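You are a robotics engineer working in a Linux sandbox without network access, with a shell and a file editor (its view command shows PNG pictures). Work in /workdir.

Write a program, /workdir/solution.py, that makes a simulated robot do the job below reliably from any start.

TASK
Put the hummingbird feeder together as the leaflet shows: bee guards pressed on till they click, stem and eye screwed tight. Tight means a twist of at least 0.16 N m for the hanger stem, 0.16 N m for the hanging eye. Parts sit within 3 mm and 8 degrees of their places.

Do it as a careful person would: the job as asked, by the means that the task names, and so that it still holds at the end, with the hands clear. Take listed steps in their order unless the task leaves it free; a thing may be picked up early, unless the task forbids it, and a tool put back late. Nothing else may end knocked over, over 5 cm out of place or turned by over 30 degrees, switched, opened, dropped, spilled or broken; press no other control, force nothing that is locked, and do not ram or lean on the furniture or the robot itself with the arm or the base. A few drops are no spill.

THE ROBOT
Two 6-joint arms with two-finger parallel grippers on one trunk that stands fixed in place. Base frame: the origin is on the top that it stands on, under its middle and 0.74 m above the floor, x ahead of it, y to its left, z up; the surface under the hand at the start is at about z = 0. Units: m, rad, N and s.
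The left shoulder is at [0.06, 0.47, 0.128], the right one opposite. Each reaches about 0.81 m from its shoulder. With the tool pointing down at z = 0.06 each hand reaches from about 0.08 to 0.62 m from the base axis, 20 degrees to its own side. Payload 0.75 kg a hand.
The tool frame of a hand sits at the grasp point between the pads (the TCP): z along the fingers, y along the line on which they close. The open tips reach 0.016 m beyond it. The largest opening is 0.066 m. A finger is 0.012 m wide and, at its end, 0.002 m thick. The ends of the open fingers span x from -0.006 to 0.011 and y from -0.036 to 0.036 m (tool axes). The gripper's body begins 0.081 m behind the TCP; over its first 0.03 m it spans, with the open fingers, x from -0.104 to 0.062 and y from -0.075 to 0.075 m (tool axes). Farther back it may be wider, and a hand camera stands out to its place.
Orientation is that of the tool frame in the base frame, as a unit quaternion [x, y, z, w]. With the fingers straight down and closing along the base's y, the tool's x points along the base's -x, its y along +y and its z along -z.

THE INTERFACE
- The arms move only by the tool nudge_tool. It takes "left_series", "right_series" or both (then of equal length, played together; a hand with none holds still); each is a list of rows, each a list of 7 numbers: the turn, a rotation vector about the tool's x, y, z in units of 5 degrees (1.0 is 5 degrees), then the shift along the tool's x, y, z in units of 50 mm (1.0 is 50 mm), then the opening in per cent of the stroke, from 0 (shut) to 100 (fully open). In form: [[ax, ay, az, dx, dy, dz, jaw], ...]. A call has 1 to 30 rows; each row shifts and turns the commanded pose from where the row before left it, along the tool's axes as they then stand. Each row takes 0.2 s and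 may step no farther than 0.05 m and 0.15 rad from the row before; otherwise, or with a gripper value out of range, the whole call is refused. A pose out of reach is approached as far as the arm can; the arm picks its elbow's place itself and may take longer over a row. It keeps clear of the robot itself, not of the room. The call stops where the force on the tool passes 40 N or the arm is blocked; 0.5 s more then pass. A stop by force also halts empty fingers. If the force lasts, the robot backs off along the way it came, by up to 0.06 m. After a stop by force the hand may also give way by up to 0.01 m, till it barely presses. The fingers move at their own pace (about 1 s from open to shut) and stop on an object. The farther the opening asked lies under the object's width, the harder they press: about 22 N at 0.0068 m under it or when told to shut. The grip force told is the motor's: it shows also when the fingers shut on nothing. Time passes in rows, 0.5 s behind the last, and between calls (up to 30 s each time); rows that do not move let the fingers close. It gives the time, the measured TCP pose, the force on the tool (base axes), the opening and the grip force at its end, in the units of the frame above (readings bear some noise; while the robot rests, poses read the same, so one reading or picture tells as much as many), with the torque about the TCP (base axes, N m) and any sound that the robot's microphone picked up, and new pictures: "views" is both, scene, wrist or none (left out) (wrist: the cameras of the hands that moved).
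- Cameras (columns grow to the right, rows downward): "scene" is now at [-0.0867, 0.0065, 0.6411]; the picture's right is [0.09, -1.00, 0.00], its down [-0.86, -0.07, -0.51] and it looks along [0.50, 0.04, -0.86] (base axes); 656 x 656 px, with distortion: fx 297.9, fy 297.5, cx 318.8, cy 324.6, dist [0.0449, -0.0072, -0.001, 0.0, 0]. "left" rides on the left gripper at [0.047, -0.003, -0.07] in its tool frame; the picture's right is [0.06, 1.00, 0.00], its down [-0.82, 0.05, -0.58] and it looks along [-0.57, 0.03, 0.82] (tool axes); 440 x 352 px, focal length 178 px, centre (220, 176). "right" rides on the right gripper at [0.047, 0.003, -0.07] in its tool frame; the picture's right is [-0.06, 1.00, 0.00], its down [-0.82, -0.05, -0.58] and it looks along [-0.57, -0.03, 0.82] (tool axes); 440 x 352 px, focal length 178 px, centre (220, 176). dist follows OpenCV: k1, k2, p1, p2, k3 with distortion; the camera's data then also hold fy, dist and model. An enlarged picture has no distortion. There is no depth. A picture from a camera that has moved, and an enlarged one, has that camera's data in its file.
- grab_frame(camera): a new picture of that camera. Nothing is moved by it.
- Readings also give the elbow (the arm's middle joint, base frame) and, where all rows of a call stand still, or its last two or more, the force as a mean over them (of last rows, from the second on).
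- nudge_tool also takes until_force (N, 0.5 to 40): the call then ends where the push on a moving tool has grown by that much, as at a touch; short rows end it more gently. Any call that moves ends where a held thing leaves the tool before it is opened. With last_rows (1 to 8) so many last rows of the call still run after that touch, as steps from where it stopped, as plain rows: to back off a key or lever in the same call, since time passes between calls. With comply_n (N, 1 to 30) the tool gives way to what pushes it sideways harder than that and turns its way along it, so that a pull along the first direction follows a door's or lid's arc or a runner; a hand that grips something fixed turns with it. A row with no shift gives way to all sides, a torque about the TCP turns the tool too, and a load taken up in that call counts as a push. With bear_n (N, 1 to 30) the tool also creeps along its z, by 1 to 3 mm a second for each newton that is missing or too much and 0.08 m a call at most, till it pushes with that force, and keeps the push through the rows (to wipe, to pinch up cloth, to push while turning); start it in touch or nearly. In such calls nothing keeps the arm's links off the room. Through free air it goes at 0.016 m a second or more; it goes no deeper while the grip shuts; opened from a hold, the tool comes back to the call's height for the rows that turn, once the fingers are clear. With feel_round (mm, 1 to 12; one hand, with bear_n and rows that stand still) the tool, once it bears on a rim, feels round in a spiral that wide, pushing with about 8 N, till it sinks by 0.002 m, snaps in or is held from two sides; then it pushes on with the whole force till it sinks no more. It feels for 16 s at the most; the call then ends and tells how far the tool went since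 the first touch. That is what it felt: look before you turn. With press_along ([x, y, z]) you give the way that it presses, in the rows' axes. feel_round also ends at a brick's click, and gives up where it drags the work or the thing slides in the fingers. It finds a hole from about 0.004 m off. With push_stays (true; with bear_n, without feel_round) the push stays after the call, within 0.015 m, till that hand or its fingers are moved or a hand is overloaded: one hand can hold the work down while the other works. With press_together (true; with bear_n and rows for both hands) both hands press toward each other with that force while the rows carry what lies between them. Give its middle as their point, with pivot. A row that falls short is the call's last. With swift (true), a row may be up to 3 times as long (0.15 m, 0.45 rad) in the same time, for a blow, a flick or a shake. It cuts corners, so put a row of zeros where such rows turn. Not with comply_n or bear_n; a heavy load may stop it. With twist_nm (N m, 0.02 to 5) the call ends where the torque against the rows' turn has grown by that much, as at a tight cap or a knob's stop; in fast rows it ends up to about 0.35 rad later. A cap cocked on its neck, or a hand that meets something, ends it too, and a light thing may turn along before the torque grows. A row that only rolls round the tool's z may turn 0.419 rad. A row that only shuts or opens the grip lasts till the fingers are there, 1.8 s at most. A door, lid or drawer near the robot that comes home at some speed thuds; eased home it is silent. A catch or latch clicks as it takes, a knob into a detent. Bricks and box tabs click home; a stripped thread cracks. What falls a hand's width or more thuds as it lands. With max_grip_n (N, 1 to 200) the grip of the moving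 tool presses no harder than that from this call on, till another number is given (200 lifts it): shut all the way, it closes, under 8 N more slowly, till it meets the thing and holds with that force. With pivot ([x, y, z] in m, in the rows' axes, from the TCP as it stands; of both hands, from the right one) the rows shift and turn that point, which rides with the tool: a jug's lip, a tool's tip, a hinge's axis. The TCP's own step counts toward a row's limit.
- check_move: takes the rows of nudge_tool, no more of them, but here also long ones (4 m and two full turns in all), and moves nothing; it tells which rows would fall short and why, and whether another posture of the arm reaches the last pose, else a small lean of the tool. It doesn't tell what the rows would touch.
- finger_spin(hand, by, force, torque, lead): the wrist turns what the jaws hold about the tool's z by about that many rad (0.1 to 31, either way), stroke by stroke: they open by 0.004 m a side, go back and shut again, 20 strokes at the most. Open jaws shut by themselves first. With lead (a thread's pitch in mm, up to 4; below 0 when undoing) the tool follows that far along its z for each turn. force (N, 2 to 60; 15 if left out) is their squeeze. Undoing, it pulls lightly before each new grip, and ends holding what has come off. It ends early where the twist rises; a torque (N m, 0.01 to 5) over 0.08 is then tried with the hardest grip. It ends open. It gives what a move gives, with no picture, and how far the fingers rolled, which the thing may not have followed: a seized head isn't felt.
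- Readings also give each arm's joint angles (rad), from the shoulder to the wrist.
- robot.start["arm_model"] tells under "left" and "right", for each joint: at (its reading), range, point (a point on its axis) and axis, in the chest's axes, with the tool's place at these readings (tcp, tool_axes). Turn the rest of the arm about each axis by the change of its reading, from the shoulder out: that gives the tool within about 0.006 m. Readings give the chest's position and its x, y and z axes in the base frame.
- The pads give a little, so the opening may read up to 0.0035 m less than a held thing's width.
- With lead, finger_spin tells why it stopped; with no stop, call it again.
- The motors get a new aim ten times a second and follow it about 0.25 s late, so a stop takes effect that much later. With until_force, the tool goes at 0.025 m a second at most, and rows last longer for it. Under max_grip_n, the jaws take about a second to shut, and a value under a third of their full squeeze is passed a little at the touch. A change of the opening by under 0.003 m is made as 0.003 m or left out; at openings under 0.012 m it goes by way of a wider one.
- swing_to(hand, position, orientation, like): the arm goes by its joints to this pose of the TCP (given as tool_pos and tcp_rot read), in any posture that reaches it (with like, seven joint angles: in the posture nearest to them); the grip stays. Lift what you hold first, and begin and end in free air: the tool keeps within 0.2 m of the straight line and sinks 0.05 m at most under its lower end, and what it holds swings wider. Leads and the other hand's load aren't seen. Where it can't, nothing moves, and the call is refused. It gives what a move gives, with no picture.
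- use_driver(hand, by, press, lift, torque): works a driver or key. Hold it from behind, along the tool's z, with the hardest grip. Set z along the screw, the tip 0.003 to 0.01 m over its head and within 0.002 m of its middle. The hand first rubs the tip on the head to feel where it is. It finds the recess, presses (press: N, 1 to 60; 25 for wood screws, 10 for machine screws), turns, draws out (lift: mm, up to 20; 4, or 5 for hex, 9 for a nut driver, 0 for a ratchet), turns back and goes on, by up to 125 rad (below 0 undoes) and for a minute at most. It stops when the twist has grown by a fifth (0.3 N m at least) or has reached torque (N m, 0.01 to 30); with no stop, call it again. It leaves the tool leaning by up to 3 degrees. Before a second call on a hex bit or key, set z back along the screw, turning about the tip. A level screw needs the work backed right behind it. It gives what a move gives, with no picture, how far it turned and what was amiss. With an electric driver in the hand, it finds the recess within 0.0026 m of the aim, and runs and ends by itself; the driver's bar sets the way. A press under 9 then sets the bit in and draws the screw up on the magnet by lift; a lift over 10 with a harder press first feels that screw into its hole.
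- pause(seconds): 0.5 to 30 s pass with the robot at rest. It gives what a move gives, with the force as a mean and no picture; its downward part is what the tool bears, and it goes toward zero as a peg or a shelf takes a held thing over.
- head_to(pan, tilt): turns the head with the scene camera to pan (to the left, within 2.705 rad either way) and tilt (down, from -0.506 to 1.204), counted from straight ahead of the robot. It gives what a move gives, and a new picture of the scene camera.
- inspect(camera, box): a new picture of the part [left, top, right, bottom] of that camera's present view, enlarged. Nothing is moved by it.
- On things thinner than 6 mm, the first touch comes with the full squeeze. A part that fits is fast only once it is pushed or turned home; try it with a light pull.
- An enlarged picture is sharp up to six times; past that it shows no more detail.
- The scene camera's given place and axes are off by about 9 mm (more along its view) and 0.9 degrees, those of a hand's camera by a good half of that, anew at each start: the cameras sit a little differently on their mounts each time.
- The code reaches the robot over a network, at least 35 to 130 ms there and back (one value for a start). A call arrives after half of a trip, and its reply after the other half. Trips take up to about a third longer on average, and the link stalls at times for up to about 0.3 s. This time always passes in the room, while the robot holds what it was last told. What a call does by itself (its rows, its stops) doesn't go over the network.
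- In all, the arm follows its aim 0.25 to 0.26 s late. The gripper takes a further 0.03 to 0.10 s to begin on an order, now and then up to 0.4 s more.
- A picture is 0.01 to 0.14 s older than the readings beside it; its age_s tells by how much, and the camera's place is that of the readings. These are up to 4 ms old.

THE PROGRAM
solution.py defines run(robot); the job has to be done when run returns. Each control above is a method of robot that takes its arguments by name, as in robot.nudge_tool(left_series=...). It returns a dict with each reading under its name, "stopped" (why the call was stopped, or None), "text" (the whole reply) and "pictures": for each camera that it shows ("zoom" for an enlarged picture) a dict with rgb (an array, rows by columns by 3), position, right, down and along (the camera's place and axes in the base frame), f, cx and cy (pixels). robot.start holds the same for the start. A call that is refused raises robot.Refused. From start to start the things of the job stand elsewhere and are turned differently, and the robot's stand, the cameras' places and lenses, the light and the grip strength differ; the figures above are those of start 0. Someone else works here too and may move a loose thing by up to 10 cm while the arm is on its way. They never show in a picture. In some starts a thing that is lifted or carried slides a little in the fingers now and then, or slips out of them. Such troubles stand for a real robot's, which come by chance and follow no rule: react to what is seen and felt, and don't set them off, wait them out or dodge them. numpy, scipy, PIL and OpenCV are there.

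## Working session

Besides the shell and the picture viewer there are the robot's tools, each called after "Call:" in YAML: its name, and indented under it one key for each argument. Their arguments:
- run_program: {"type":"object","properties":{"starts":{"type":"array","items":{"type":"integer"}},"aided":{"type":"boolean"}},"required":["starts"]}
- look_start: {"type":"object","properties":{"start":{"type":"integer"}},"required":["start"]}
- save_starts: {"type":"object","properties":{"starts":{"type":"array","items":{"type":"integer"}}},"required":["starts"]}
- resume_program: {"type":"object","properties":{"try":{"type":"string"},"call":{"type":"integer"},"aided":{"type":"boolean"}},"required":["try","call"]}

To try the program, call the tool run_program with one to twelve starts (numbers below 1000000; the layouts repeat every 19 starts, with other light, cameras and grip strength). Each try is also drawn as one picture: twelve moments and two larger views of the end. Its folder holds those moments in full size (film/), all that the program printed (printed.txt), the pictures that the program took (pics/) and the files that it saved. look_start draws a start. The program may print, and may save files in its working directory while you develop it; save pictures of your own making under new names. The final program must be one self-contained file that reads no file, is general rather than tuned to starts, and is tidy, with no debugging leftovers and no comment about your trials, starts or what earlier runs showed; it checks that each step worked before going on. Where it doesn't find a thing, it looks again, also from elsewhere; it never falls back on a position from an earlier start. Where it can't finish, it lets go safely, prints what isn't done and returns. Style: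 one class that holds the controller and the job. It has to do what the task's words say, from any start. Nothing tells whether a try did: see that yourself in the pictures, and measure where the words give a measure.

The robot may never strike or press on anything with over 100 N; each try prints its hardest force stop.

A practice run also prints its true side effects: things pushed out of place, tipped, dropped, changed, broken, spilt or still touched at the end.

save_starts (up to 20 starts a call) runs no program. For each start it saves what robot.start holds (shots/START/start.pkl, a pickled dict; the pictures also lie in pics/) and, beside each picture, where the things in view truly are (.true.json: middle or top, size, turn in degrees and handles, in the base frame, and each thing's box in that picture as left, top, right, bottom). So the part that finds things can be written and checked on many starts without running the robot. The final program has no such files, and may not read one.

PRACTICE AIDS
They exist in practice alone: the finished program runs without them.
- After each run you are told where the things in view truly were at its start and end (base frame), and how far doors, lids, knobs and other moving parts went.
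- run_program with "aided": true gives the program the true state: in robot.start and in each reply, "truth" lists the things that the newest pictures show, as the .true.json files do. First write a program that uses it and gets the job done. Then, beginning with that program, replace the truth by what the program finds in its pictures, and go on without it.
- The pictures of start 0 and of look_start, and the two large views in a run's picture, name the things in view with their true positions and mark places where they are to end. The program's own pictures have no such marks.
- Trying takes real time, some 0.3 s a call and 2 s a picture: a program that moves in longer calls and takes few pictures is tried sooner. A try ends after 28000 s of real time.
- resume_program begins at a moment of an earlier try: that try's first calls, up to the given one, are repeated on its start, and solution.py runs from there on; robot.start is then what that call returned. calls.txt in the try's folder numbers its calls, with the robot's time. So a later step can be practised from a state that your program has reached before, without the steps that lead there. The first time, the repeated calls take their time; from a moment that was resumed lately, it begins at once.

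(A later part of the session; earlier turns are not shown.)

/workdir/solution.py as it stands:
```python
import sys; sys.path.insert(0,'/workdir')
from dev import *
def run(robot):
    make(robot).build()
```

Call:
run_program:
  starts: [12,8]
  aided: true

```text
start 12: the program ran to its end; ended at 563 s after 368 calls; force stops 0; side effects: none; picture: runs/022_start12/film.png
truly, at the start (base frame, m): feeder dish middle [0.372, 0.002, 0.032], turned -87.0 degrees; feeder cover middle [0.392, 0.373, 0.014], turned 134.0 degrees; feeder flower middle [0.186, -0.172, 0.008], turned 58.0 degrees; feeder flower middle [0.343, -0.305, 0.008], turned -41.0 degrees; feeder flower middle [0.167, -0.347, 0.008], turned 135.0 degrees; feeder flower middle [0.554, 0.107, 0.008], turned 37.0 degrees; feeder flower middle [0.416, -0.405, 0.008], turned 171.0 degrees; ant moat middle [0.362, 0.176, 0.012], turned 17.0 degrees; bee guard middle [0.342, -0.484, 0.008], turned 166.0 degrees; bee guard middle [0.262, -0.12, 0.008], turned 22.0 degrees; bee guard middle [0.295, 0.126, 0.008], turned -169.0 degrees; bee guard middle [0.363, -0.216, 0.008], turned -50.0 degrees; bee guard middle [0.418, -0.33, 0.008], turned 18.0 degrees; hanger stem middle [0.406, -0.135, 0.01], turned 35.0 degrees; hanging eye middle [0.449, -0.248, 0.008], turned -120.0 degrees; hummingbird feeder leaflet middle [0.651, -0.261, 0.133], turned -96.0 degrees
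truly, at the end (base frame, m): feeder dish middle [0.251, -0.005, 0.032], turned -49.0 degrees; feeder cover middle [0.252, -0.004, 0.044], turned 146.0 degrees; feeder flower middle [0.198, -0.024, 0.042], turned 1.0 degrees; feeder flower middle [0.254, -0.062, 0.042], turned 1.0 degrees; feeder flower middle [0.285, 0.043, 0.042], turned -142.0 degrees; feeder flower middle [0.217, 0.041, 0.042], turned -141.0 degrees; feeder flower middle [0.308, -0.02, 0.042], turned -73.0 degrees; ant moat middle [0.362, 0.176, 0.012], turned 17.0 degrees; bee guard middle [0.285, 0.044, 0.057], turned -67.0 degrees; bee guard middle [0.197, -0.024, 0.057], turned -6.0 degrees; bee guard middle [0.217, 0.041, 0.057], turned -149.0 degrees; bee guard middle [0.254, -0.062, 0.057], turned -51.0 degrees; bee guard middle [0.308, -0.021, 0.057], turned 147.0 degrees; hanger stem middle [0.424, -0.141, 0.01], turned -53.0 degrees; hanging eye middle [0.449, -0.248, 0.008], turned -120.0 degrees; hummingbird feeder leaflet middle [0.651, -0.261, 0.133], turned -96.0 degrees
Setback: a pose is out of reach
Setback: a pose is out of reach
Setback: the guard doesn't go all the way down
Setback: the guard doesn't go all the way down
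Setback: the stem has slipped out of the fingers
Setback: a pose is out of reach
Setback: a pose is out of reach
Setback: a pose is out of reach
Setback: a pose is out of reach
Setback: a pose is out of reach
Giving up: too many setbacks
Setback: a pose is out of reach
Setback: a pose is out of reach
Setback: a pose is out of reach
Not done: stem, moat, eye

start 8: the program ran to its end; ended at 794 s after 543 calls; force stops 0; side effects: none; picture: runs/022_start8/film.png
truly, at the start (base frame, m): feeder dish middle [0.532, 0.357, 0.032], turned -104.0 degrees; feeder cover middle [0.268, 0.331, 0.014], turned -168.0 degrees; feeder flower middle [0.342, -0.107, 0.008], turned 161.0 degrees; feeder flower middle [0.413, -0.009, 0.008], turned 3.0 degrees; feeder flower middle [0.259, -0.154, 0.008], turned -176.0 degrees; feeder flower middle [0.126, -0.249, 0.008], turned -124.0 degrees; feeder flower middle [0.45, -0.175, 0.008], turned 111.0 degrees; ant moat middle [0.255, -0.007, 0.012], turned 41.0 degrees; bee guard middle [0.316, -0.293, 0.008], turned 41.0 degrees; bee guard middle [0.243, -0.364, 0.008], turned -23.0 degrees; bee guard middle [0.467, -0.349, 0.008], turned 149.0 degrees; bee guard middle [0.43, -0.077, 0.008], turned 144.0 degrees; bee guard middle [0.317, -0.207, 0.008], turned 157.0 degrees; hanger stem middle [0.487, 0.013, 0.01], turned -80.0 degrees; hanging eye middle [0.537, 0.225, 0.008], turned 87.0 degrees; hummingbird feeder leaflet middle [0.66, -0.283, 0.133], turned -97.0 degrees
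truly, at the end (base frame, m): feeder cover middle [0.265, 0.013, 0.044], turned 162.0 degrees; feeder flower middle [0.323, 0.013, 0.041], turned -127.0 degrees; feeder flower middle [0.218, 0.048, 0.041], turned 91.0 degrees; feeder flower middle [0.218, -0.021, 0.041], turned 163.0 degrees; feeder flower middle [0.283, 0.068, 0.041], turned 17.0 degrees; feeder flower middle [0.283, -0.042, 0.041], turned 164.0 degrees; ant moat middle [0.264, 0.014, 0.118], turned -30.0 degrees; bee guard middle [0.219, -0.021, 0.057], turned 52.0 degrees; bee guard middle [0.218, 0.047, 0.057], turned -52.0 degrees; bee guard middle [0.323, 0.014, 0.057], turned -134.0 degrees; bee guard middle [0.283, 0.069, 0.057], turned -161.0 degrees; bee guard middle [0.284, -0.042, 0.057], turned -145.0 degrees; hanger stem middle [0.265, 0.014, 0.096], turned -20.0 degrees; hanging eye middle [0.265, 0.014, 0.155], turned -126.0 degrees
Setback: there is no free way
Setback: the fingers have missed the eye
The feeder is put together.
```

```bash
cd /workdir; for r in runs/022*; do echo == $r; cat $r/printed.txt | tail -20; grep -v '  go \|  obs\|CHECK\|seek' $r/dev.txt | cut -c1-220 | tail -70; done
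```

```text
== runs/022_start12
Setback: a pose is out of reach
Setback: a pose is out of reach
Setback: the guard doesn't go all the way down
Setback: the guard doesn't go all the way down
Setback: the stem has slipped out of the fingers
Setback: a pose is out of reach
Setback: a pose is out of reach
Setback: a pose is out of reach
Setback: a pose is out of reach
Setback: a pose is out of reach
Giving up: too many setbacks
Setback: a pose is out of reach
Setback: a pose is out of reach
Setback: a pose is out of reach
Not done: stem, moat, eye
[332 519s] pick right stem12 [ 413 -128   17]/150
[342 535s]   EXTRA {'stopped in row 5 (right hand)': 'the held thing left the tool; the commanded pose is now the measured one'}
[342 535s] pick RAISED RuntimeError('the stem has slipped out of the fingers')
[342 535s] relay RAISED RuntimeError('the stem has slipped out of the fingers')
[342 535s] fetch RAISED RuntimeError('the stem has slipped out of the fingers')
[342 535s] FREE HANDS
[343 536s] withdraw right
[345 539s]   REACH is at the shoulder); short by 0.005 m and 0.0 rad)
right joints allow a turn about the tool's z of: [2.967, -3.142]
chest position: [-0.0, 0.0001, 0.1278]
chest axes: [[1.0, 0.0, 0.0], [0.0, 1.0, 0.0], [0.0, 0.0, 1.0]]
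head pan, tilt: [-0.002, 1.051]
[346 540s] withdraw RAISED RuntimeError('a pose is out of reach')
[346 540s] FREE HANDS
[347 541s] withdraw right
[348 542s]   REACH is at the shoulder); short by 0.007 m and 0.0 rad)
right joints allow a turn about the tool's z of: [2.967, -3.142]
chest position: [-0.0, 0.0001, 0.1278]
chest axes: [[1.0, 0.0, 0.0], [0.0, 1.0, 0.0], [0.0, 0.0, 1.0]]
head pan, tilt: [-0.002, 1.051]
[349 543s] withdraw RAISED RuntimeError('a pose is out of reach')
[349 543s] FREE HANDS
[350 544s] withdraw right
[351 545s]   REACH is at the shoulder); short by 0.007 m and 0.0 rad)
right joints allow a turn about the tool's z of: [2.967, -3.142]
chest position: [-0.0, 0.0001, 0.1278]
chest axes: [[1.0, 0.0, 0.0], [0.0, 1.0, 0.0], [0.0, 0.0, 1.0]]
head pan, tilt: [-0.002, 1.051]
[352 546s] withdraw RAISED RuntimeError('a pose is out of reach')
[352 546s] FREE HANDS
[353 547s] withdraw right
[355 549s]   REACH  at the shoulder); short by 0.003 m and 0.017 rad)
right joints allow a turn about the tool's z of: [2.967, -3.142]
chest position: [-0.0, 0.0001, 0.1278]
chest axes: [[1.0, 0.0, 0.0], [0.0, 1.0, 0.0], [0.0, 0.0, 1.0]]
head pan, tilt: [-0.002, 1.051]
[356 550s] withdraw RAISED RuntimeError('a pose is out of reach')
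[356 550s] FREE HANDS
[357 551s] withdraw right
[358 552s]   REACH is at the shoulder); short by 0.007 m and 0.0 rad)
right joints allow a turn about the tool's z of: [2.967, -3.142]
chest position: [-0.0, 0.0001, 0.1278]
chest axes: [[1.0, 0.0, 0.0], [0.0, 1.0, 0.0], [0.0, 0.0, 1.0]]
head pan, tilt: [-0.002, 1.051]
[359 553s] withdraw RAISED RuntimeError('a pose is out of reach')
[359 553s] finish
[359 553s] FREE HANDS
[360 554s] withdraw right
[361 556s]   REACH is at the shoulder); short by 0.006 m and 0.0 rad)
right joints allow a turn about the tool's z of: [2.967, -3.142]
chest position: [-0.0, 0.0001, 0.1278]
chest axes: [[1.0, 0.0, 0.0], [0.0, 1.0, 0.0], [0.0, 0.0, 1.0]]
head pan, tilt: [-0.002, 1.051]
[362 556s] withdraw RAISED RuntimeError('a pose is out of reach')
[362 556s] FREE HANDS
[363 558s] withdraw right
[364 559s]   REACH is at the shoulder); short by 0.007 m and 0.0 rad)
right joints allow a turn about the tool's z of: [2.967, -3.142]
chest position: [-0.0, 0.0001, 0.1278]
chest axes: [[1.0, 0.0, 0.0], [0.0, 1.0, 0.0], [0.0, 0.0, 1.0]]
head pan, tilt: [-0.002, 1.051]
[365 560s] withdraw RAISED RuntimeError('a pose is out of reach')
[365 560s] FREE HANDS
[366 561s] withdraw right
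[367 562s]   REACH is at the shoulder); short by 0.007 m and 0.0 rad)
right joints allow a turn about the tool's z of: [2.967, -3.142]
chest position: [-0.0, 0.0001, 0.1278]
chest axes: [[1.0, 0.0, 0.0], [0.0, 1.0, 0.0], [0.0, 0.0, 1.0]]
head pan, tilt: [-0.002, 1.051]
[368 563s] withdraw RAISED RuntimeError('a pose is out of reach')
== runs/022_start8
Setback: there is no free way
Setback: the fingers have missed the eye
The feeder is put together.
[346 502s] withdraw left
[349 506s] fetch moat
[349 506s] pick left moat13 [151 145  21]/180
[356 519s] fetch -> left w [50.7, 65.7]
[356 519s] fit left moat13
[363 527s] enter moat13 True off [ 0.69  0.06 30.  ] entry 33.9 calls 3
[366 531s] fetch eye
[366 531s] relay eye14
[366 531s] pick left eye14 [548 223  18]/180
[373 542s] put_down left eye14 [487 221  14]/104
[379 554s] relay eye14
[379 554s] pick left eye14 [468 185  15]/142
[385 561s] put_down left eye14 [475 200   0]/0
[391 573s] pick left eye14 [476 200  20]/180
[398 584s] fetch -> left w [21.0, 65.7]
[398 584s] fit left eye14
[404 593s] enter eye14 True off [ 1.1  -0.18  6.35] entry 9.9 calls 2
[406 598s] roll -2.41 -> 2.68 False T 0.06 F [-1.6, 1.6, -1.8] [-0.1, -0.3, 0.5] w 0.021 off [3.6  1.45 0.76] None
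[407 598s] track 28.2 ('cover', [0.265, 0.015, 0.044], -139.0, 0) ('stem', [0.265, 0.016, 0.096], 40.0, 0) ('eye', [0.265, 0.016, 0.158], 141.0, 0)
[409 601s] screw_tight eye14
[411 602s] track 0.0 ('cover', [0.265, 0.015, 0.044], -139.0, 0) ('stem', [0.265, 0.016, 0.096], 40.0, 0) ('eye', [0.265, 0.016, 0.158], 141.0, 0)
[418 614s] roll -0.44 -> 2.55 False T 0.02 F [-1.1, 1.7, 2.6] [0.4, -0.5, 1.0] w 0.021 off [ 3.49 -0.31 -0.57] None
[419 614s] track 1.5 ('cover', [0.266, 0.015, 0.044], -140.0, 0) ('stem', [0.265, 0.016, 0.096], 38.0, 0) ('eye', [0.265, 0.015, 0.157], -31.0, 0)
[425 624s] roll -0.58 -> 2.70 False T 0.03 F [-0.4, 2.0, 2.7] [-0.6, 0.2, -0.1] w 0.021 off [-0.09 -1.73 -1.07] None
[426 624s] track 2.4 ('cover', [0.268, 0.013, 0.044], -143.0, 0) ('stem', [0.268, 0.013, 0.096], 36.0, 0) ('eye', [0.268, 0.013, 0.157], 140.0, 0)
[434 636s] roll -0.43 -> 2.56 False T 0.02 F [0.6, -0.5, 7.0] [0.1, 0.2, 0.4] w 0.021 off [ 2.89  1.01 -0.93] None
[435 636s] track 0.5 ('cover', [0.267, 0.013, 0.043], -143.0, 0) ('stem', [0.267, 0.013, 0.096], 35.0, 0) ('eye', [0.267, 0.013, 0.156], -31.0, 0)
[441 646s] roll -0.59 -> 2.70 False T 0.0 F [-1.7, 1.7, 3.6] [-0.1, 0.2, 0.0] w 0.021 off [-0.49  1.06 -0.75] None
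[442 646s] track 0.8 ('cover', [0.267, 0.01, 0.044], -144.0, 0) ('stem', [0.267, 0.01, 0.096], 34.0, 0) ('eye', [0.267, 0.01, 0.156], 139.0, 0)
[449 656s] roll -0.44 -> 2.55 False T 0.04 F [0.3, 0.4, 9.4] [-0.7, 0.5, 0.1] w 0.021 off [ 2.29  2.2  -0.69] None
[450 656s] track 1.1 ('cover', [0.266, 0.009, 0.043], -145.0, 0) ('stem', [0.266, 0.009, 0.096], 34.0, 0) ('eye', [0.266, 0.009, 0.155], -32.0, 0)
[456 664s]   EXTRA {'stopped in row 4 (left hand)': 'the torque grew by the amount asked; the commanded pose is now the measured one'}
[456 664s] roll -0.58 -> 0.04 True T -0.08 F [0.0, 0.1, 0.3] [-0.1, 0.7, -0.2] w 0.021 off [ 0.8  -0.8  -0.42] stopped in row 4 (left hand): the torque grew by the amount asked; the commanded pose is now the measured one
[457 664s] track 1.6 ('cover', [0.266, 0.008, 0.044], -147.0, 0) ('stem', [0.265, 0.009, 0.096], 32.0, 0) ('eye', [0.265, 0.009, 0.155], -68.0, 0)
[458 666s] steady right left
[459 668s] steady RAISED RuntimeError('there is no free way')
[459 668s] screw_tight RAISED RuntimeError('there is no free way')
[459 668s] FREE HANDS
[460 669s] withdraw left
[463 672s] survey
[466 681s] screw_tight eye14
[468 686s] track 0.3 ('cover', [0.266, 0.008, 0.044], -147.0, 0) ('stem', [0.265, 0.009, 0.096], 32.0, 0) ('eye', [0.265, 0.009, 0.155], -68.0, 0)
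[474 692s]   EXTRA {'stopped in row 2 (right hand)': 'the torque grew by the amount asked; the commanded pose is now the measured one'}
[474 692s] roll -0.83 -> -0.79 True T -0.16 F [1.0, -0.4, -0.3] [1.3, 2.5, 4.5] w 0.0192 off [ 0.86 -2.21 -0.25] stopped in row 2 (right hand): the torque grew by the amount asked; the commanded pose is now the measured 
[475 692s] track 16.5 ('cover', [0.265, 0.012, 0.043], -163.0, 0) ('stem', [0.264, 0.013, 0.096], 15.0, 0) ('eye', [0.264, 0.013, 0.155], -85.0, 0)
[476 694s] steady left right
[481 703s] steady -> [-2.75 -2.65 -2.55 -2.45 -2.35 -2.25 -2.15 -2.05 -1.95 -1.85 w [66.0, 48.3]
[482 703s] track 0.1 ('cover', [0.265, 0.012, 0.044], -163.0, 0) ('stem', [0.264, 0.013, 0.096], 15.0, 0) ('eye', [0.265, 0.013, 0.155], -84.0, 0)
[489 713s] screw_tight RAISED RuntimeError('the fingers have missed the eye')
[489 713s] FREE HANDS
[490 714s] withdraw left
[494 719s] withdraw right
[497 722s] survey
[500 732s] screw_tight eye14
[502 736s] track 0.1 ('cover', [0.264, 0.012, 0.044], -163.0, 0) ('stem', [0.264, 0.012, 0.096], 16.0, 0) ('eye', [0.264, 0.012, 0.155], -84.0, 0)
[509 744s]   EXTRA {'stopped in row 3 (left hand)': 'the torque grew by the amount asked; the commanded pose is now the measured one'}
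[509 744s] roll 0.05 -> 0.54 True T -0.09 F [0.3, 1.0, -1.7] [-0.5, -0.2, 0.3] w 0.0195 off [ 1.81 -0.27  0.01] stopped in row 3 (left hand): the torque grew by the amount asked; the commanded pose is now the measured on
[510 744s] track 32.8 ('cover', [0.264, 0.013, 0.044], 164.0, 0) ('stem', [0.264, 0.013, 0.096], -17.0, 0) ('eye', [0.264, 0.013, 0.155], -117.0, 0)
[511 745s] steady right left
[516 756s] steady -> [-2.75 -2.65 -2.55 -2.45 -2.35 -2.25 -2.15 -2.05 -1.95 -1.85 w [48.3, 66.0]
[517 756s] track 0.1 ('cover', [0.264, 0.013, 0.043], 164.0, 0) ('stem', [0.264, 0.013, 0.096], -17.0, 0) ('eye', [0.264, 0.013, 0.155], -116.0, 0)
[525 766s]   EXTRA {'stopped in row 7 (left hand)': 'the torque grew by the amount asked; the commanded pose is now the measured one'}
[525 766s] roll -2.67 -> -2.38 True T -0.04 F [0.2, -0.5, 2.1] [0.2, -0.4, 1.8] w 0.0195 off [ 2.79 -2.19  0.  ] stopped in row 7 (left hand): the torque grew by the amount asked; the commanded pose is now the measured o
[526 768s] withdraw right
[530 771s] track 2.1 ('cover', [0.265, 0.013, 0.044], 162.0, 0) ('stem', [0.265, 0.014, 0.096], -20.0, 0) ('eye', [0.265, 0.014, 0.155], -126.0, 0)
[530 771s] withdraw left
[533 775s] finish
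[533 775s] FREE HANDS
[534 776s] withdraw left
[538 781s] withdraw right
```

```bash
cd /workdir && for r in runs/022*; do echo == $r; ls -l --time-style=full-iso $r/ck*.pkl $r/dev.txt $r/solution.py $r/film.png $r/tape.pkl| awk '{print substr($7,1,8),$5,$9}' | sort; ls $r/pics/*.png | wc -l; grep CHECK $r/dev.txt | tr '\n' ' '; done; cat runs/022_start8/calls.txt | head -20
```

```text
== runs/022_start12
00:00:00 1227479 runs/022_start12/film.png
20:27:30 100 runs/022_start12/solution.py
20:27:34 3896887 runs/022_start12/ck2.pkl
20:28:39 1673905 runs/022_start12/ck21.pkl
20:29:28 1674067 runs/022_start12/ck31.pkl
20:30:36 1673914 runs/022_start12/ck43.pkl
20:32:12 1673919 runs/022_start12/ck69.pkl
20:33:36 1671978 runs/022_start12/ck87.pkl
20:34:40 1672295 runs/022_start12/ck103.pkl
20:35:38 1672300 runs/022_start12/ck118.pkl
20:37:05 1672613 runs/022_start12/ck138.pkl
20:39:14 1672619 runs/022_start12/ck170.pkl
20:41:37 1672850 runs/022_start12/ck220.pkl
20:43:01 1673175 runs/022_start12/ck250.pkl
20:43:57 1673175 runs/022_start12/ck267.pkl
20:45:16 1673490 runs/022_start12/ck294.pkl
20:46:25 1673489 runs/022_start12/ck312.pkl
20:48:08 1673643 runs/022_start12/ck332.pkl
20:49:52 43317 runs/022_start12/dev.txt
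20:49:52 69157768 runs/022_start12/tape.pkl
103
[2 2s] CHECKPOINT f[] [21 8s] CHECKPOINT f['right'] [31 37s] CHECKPOINT f['left'] [43 68s] CHECKPOINT f[] [69 111s] CHECKPOINT add['cover', '1'] [87 141s] CHECKPOINT add['flower', '1'] [103 166s] CHECKPOINT add['flower', '2'] [118 187s] CHECKPOINT add['flower', '3'] [138 216s] CHECKPOINT add['flower', '4'] [170 271s] CHECKPOINT add['flower', '5'] [220 349s] CHECKPOINT add['guard', '1'] [250 392s] CHECKPOINT add['guard', '2'] [267 414s] CHECKPOINT add['guard', '3'] [294 461s] CHECKPOINT add['guard', '4'] [312 488s] CHECKPOINT add['guard', '5'] [332 519s] CHECKPOINT add['stem', '1'] == runs/022_start8
00:00:00 1195319 runs/022_start8/film.png
20:27:30 100 runs/022_start8/solution.py
20:27:35 3896892 runs/022_start8/ck2.pkl
20:28:38 1674069 runs/022_start8/ck20.pkl
20:29:40 1674068 runs/022_start8/ck31.pkl
20:30:42 1674081 runs/022_start8/ck43.pkl
20:32:21 1674083 runs/022_start8/ck69.pkl
20:33:49 1672132 runs/022_start8/ck88.pkl
20:35:06 1672296 runs/022_start8/ck106.pkl
20:36:02 1672304 runs/022_start8/ck122.pkl
20:36:57 1672465 runs/022_start8/ck137.pkl
20:37:59 1672778 runs/022_start8/ck152.pkl
20:38:54 1672787 runs/022_start8/ck167.pkl
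20:40:03 1673107 runs/022_start8/ck188.pkl
20:40:57 1673269 runs/022_start8/ck206.pkl
20:41:49 1673273 runs/022_start8/ck223.pkl
20:42:51 1673431 runs/022_start8/ck241.pkl
20:43:47 1673595 runs/022_start8/ck258.pkl
20:53:08 1673913 runs/022_start8/ck349.pkl
20:54:25 1667638 runs/022_start8/ck366.pkl
21:11:00 57968 runs/022_start8/dev.txt
21:11:00 82242896 runs/022_start8/tape.pkl
135
[2 2s] CHECKPOINT f[] [20 9s] CHECKPOINT f['right'] [31 38s] CHECKPOINT f['left'] [43 67s] CHECKPOINT f[] [69 106s] CHECKPOINT add['cover', '1'] [88 134s] CHECKPOINT add['flower', '1'] [106 163s] CHECKPOINT add['flower', '2'] [122 183s] CHECKPOINT add['flower', '3'] [137 204s] CHECKPOINT add['flower', '4'] [152 225s] CHECKPOINT add['flower', '5'] [167 244s] CHECKPOINT add['guard', '1'] [188 266s] CHECKPOINT add['guard', '2'] [206 289s] CHECKPOINT add['guard', '3'] [223 309s] CHECKPOINT add['guard', '4'] [241 333s] CHECKPOINT add['guard', '5'] [258 356s] CHECKPOINT add['stem', '1'] [349 506s] CHECKPOINT add['moat', '1'] [366 531s] CHECKPOINT add['eye', '1'] 1 1.0 s swing_to
2 1.8 s swing_to
3 5.1 s nudge_tool
4 8.0 s nudge_tool
5 9.1 s head_to
6 9.4 s inspect
7 9.8 s inspect
8 10.0 s inspect
9 10.5 s inspect
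10 11.0 s inspect
11 11.2 s inspect
12 11.3 s inspect
13 11.5 s inspect
14 11.6 s inspect
15 11.8 s inspect
16 11.9 s inspect
17 12.0 s inspect
18 12.2 s inspect
19 12.3 s inspect
20 12.4 s inspect
```

View /workdir/runs/022_start8/film.png

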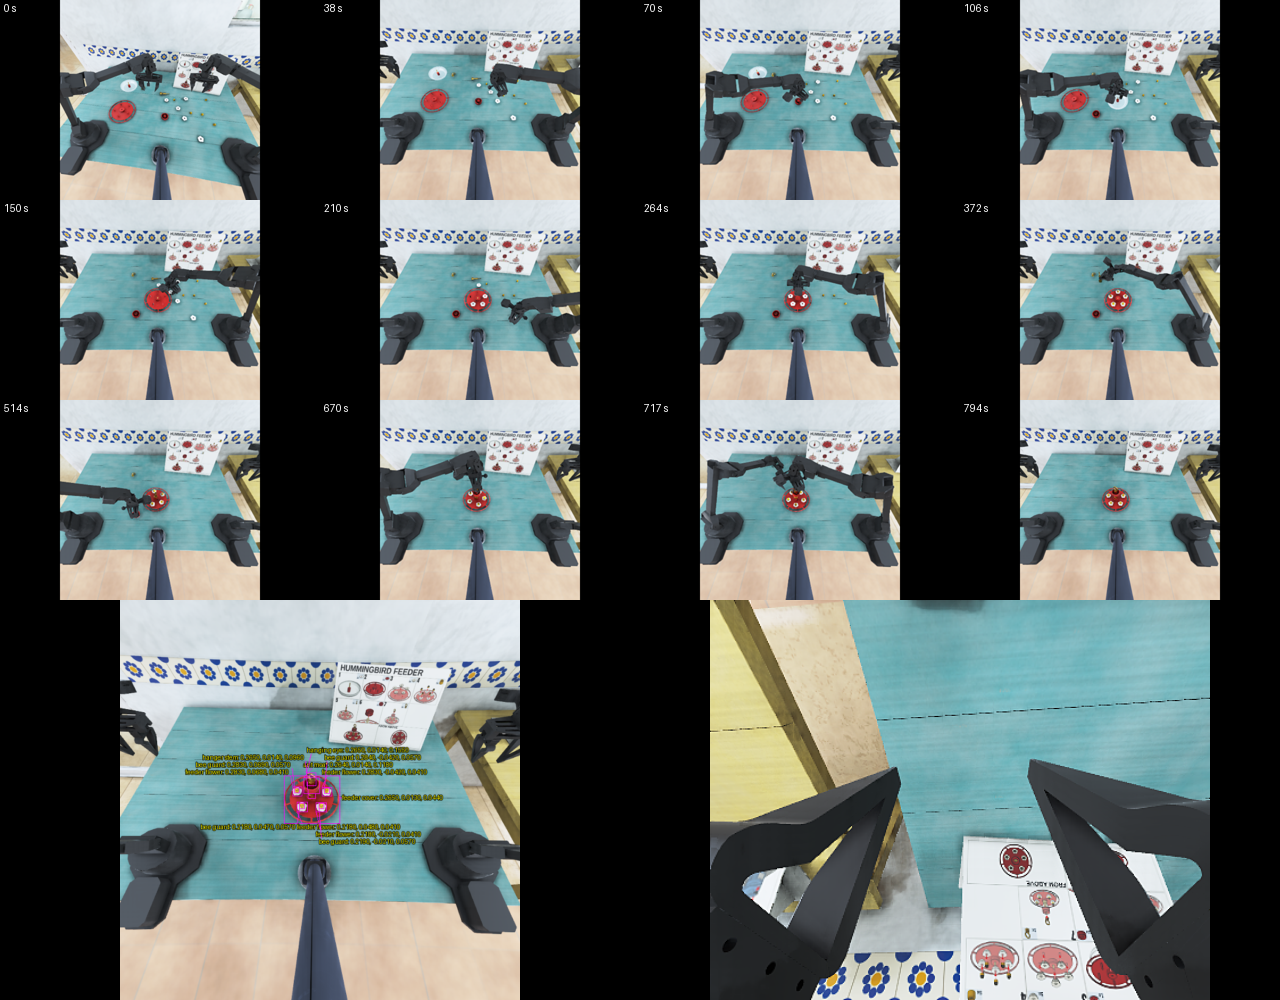

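```bash
cd /workdir && awk '/^\[258 /,/^\[349 /' runs/022_start8/dev.txt | grep -v '  go ' | cut -c1-250
```

```text
[258 356s] CHECKPOINT add['stem', '1']
[258 356s] fetch stem
[258 356s] relay stem12
[258 356s] pick right stem12 [487  14  17]/146
[260 359s]   obs right z1.0 stem12 True share 0.90/154 d [ 0.43 -0.14 -0.84] [-0.  -0.2  0. ] err [ 0.3 -1.9 -0.3] tilt 96
[262 360s]   obs right z1.0 stem12 True share 0.84/148 d [ 0.13 -0.03 -0.15] [-0.  -0.1  0. ] err [ 0.3 -1.7 -0.3] tilt 96
[265 363s]   obs right z1.8 stem12 True share 0.83/274 d [-0.75 -0.22 -0.46] [ 1.4  0.7 -0.1] err [ 0.7 -1.9 -1.2] tilt 96
[266 365s] put_down right stem12 [425 150   0]/0
[269 373s]   obs right z1.8 stem12 True share 0.74/282 d [ 0.23  1.   -0.01] [ 1.  -0.2 -0. ] err [-0.4 -0.4 -1.4] tilt 1
[273 380s] pick left stem12 [426 150  20]/180
[276 389s]   obs left z1.0 stem12 True share 0.85/66 d [ 1.88  0.55 -0.04] [0. 0. 0.] err [ 0.5 -1.2 -0.1] tilt 0
[280 393s]   obs left z1.5 stem12 True share 0.91/308 d [-1.29  0.59 -0.31] [ 0.2  0.1 -1.5] err [ 0.4 -2.1 -0. ] tilt 0
[281 395s] fetch -> left w [25.2, 34.8]
[281 395s] fit left stem12
[283 400s]   obs left z1.3 cover1 True share 0.88/745 d [ 2.   -2.04 -0.57] [-0.1 -0.1  0.5] err [ 1.2 -1.7  0.2] tilt 0
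[283 400s]   obs left z1.3 stem12 True share 0.87/167 d [-0.03  0.08 -0.13] [-0.  -0.1  1.1] err [ 1.  -2.6 -0.4] tilt 0
[284 400s]   obs left z5.9 dish0 True share 0.61/89 d [ 0.26 -0.17  0.01] [0. 0. 0.] err [ 1.1 -2.4 26.4] tilt 0
[288 405s]   seek [-0.06 -0.87] z 83.3 F [-0.5, 2.3, 1.1]
[289 406s]   seek [0.3  0.34] z 82.0 F [0.7, -0.2, -0.5]
[290 407s] enter stem12 True off [-2.81  0.46  5.36] entry 11.2 calls 6
[292 414s] roll -2.52 -> 2.57 False T 0.05 F [0.1, -0.7, -1.4] [-0.1, 0.1, 0.9] w 0.0237 off [-3.65 -0.33  1.23] None
[293 414s]   obs left z1.0 cover1 True share 0.81/607 d [-5.42 -2.33 -0.39] [  0.    0.  -34.9] err [ 1.2 -2.3  0.1] tilt 0
[293 414s] track 34.9 ('cover', [0.256, 0.002, 0.044], 56.0, 0) ('stem', [0.256, 0.002, 0.099], 84.0, 0)
[295 418s] screw_tight stem12
[297 420s]   obs left z1.0 cover1 True share 0.92/696 d [-0.2  -0.6  -0.09] [0.  0.  0.3] err [ 0.6 -2.5  0. ] tilt 0
[297 420s] track 0.3 ('cover', [0.256, 0.002, 0.044], 56.0, 0) ('stem', [0.256, 0.002, 0.098], 84.0, 0)
[305 436s] roll -2.66 -> 2.74 False T 0.06 F [0.3, 1.4, 1.2] [-0.1, 0.1, -0.3] w 0.0252 off [-1.18 -0.24 -0.99] None
[306 436s]   obs left z1.0 cover1 True share 0.81/598 d [-1.54 -0.53 -0.14] [ 0.1  0.1 -5.9] err [ 0.5 -2.9 -0. ] tilt 0
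[306 436s] track 5.8 ('cover', [0.256, 0.004, 0.044], 50.0, 0) ('stem', [0.256, 0.004, 0.098], 135.0, 0)
[311 448s] roll -2.50 -> 2.60 False T 0.05 F [-0.1, 0.3, 4.7] [0.2, -0.4, -0.2] w 0.0234 off [-1.2  -1.59 -1.39] None
[312 448s]   obs left z1.0 cover1 True share 0.85/598 d [-1.64 -1.79 -0.15] [ 0.1  0.1 -2.7] err [ 1.5 -2.8 -0.1] tilt 0
[312 448s] track 2.7 ('cover', [0.254, 0.006, 0.044], 47.0, 0) ('stem', [0.255, 0.006, 0.097], -146.0, 0)
[319 462s] roll -2.64 -> 2.45 False T 0.06 F [0.4, -0.4, 1.2] [-0.5, 0.0, 1.0] w 0.0249 off [-0.63  0.18 -0.69] None
[320 462s]   obs left z1.0 cover1 True share 0.84/591 d [-1.4  -0.02  0.08] [ 0.1  0.1 -2.7] err [ 1.  -2.5 -0. ] tilt 0
[320 462s] track 2.7 ('cover', [0.255, 0.007, 0.044], 45.0, 0) ('stem', [0.255, 0.007, 0.096], -81.0, 0)
[325 473s]   EXTRA {'stopped in row 11 (left hand)': 'the torque grew by the amount asked; the commanded pose is now the measured one'}
[325 473s] roll -2.52 -> 0.45 True T -0.16 F [0.7, -0.8, 2.1] [0.0, 0.1, 0.7] w 0.0234 off [-1.68 -0.36 -0.61] stopped in row 11 (left hand): the torque grew by the amount asked; the commanded pose is now the measured one
[326 473s]   obs left z1.0 cover1 True share 0.89/600 d [-2.38  0.24 -0.37] [-0.   0.1 -1.3] err [ 1.3 -2.5 -0.2] tilt 0
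[326 473s] track 1.3 ('cover', [0.256, 0.009, 0.044], -100.0, 0) ('stem', [0.255, 0.009, 0.096], 112.0, 0)
[327 474s] steady right left
[332 483s] steady -> [0.35 0.45 0.55 0.65 0.75 0.85 0.95 1.05 1.15 1.25 1.35 1.45 w [38.4, 65.7]
[333 483s]   obs left z1.0 cover1 True share 0.89/633 d [-0.09 -0.07  0.12] [-0.1  0.1  0. ] err [ 1.3 -2.4 -0.1] tilt 0
[333 483s] track 0.0 ('cover', [0.256, 0.009, 0.044], -100.0, 0) ('stem', [0.255, 0.009, 0.096], 112.0, 0)
[341 497s]   EXTRA {'stopped in row 19 (left hand)': 'the torque grew by the amount asked; the commanded pose is now the measured one'}
[341 497s] roll 0.42 -> 1.32 True T 0.0 F [-0.7, 0.1, 0.3] [0.2, -0.3, 2.2] w 0.0234 off [-8.24  6.34 -0.15] stopped in row 19 (left hand): the torque grew by the amount asked; the commanded pose is now the measured one
[342 499s] withdraw right
[346 502s]   obs left z1.0 cover1 True share 0.83/601 d [-8.89  6.59 -0.08] [0.  0.1 5.6] err [ 1.2 -2.9 -0.2] tilt 0
[346 502s] track 5.6 ('cover', [0.266, 0.014, 0.044], -114.0, 0) ('stem', [0.265, 0.014, 0.096], 65.0, 0)
[346 502s] withdraw left
[349 506s] CHECKPOINT add['moat', '1']
```

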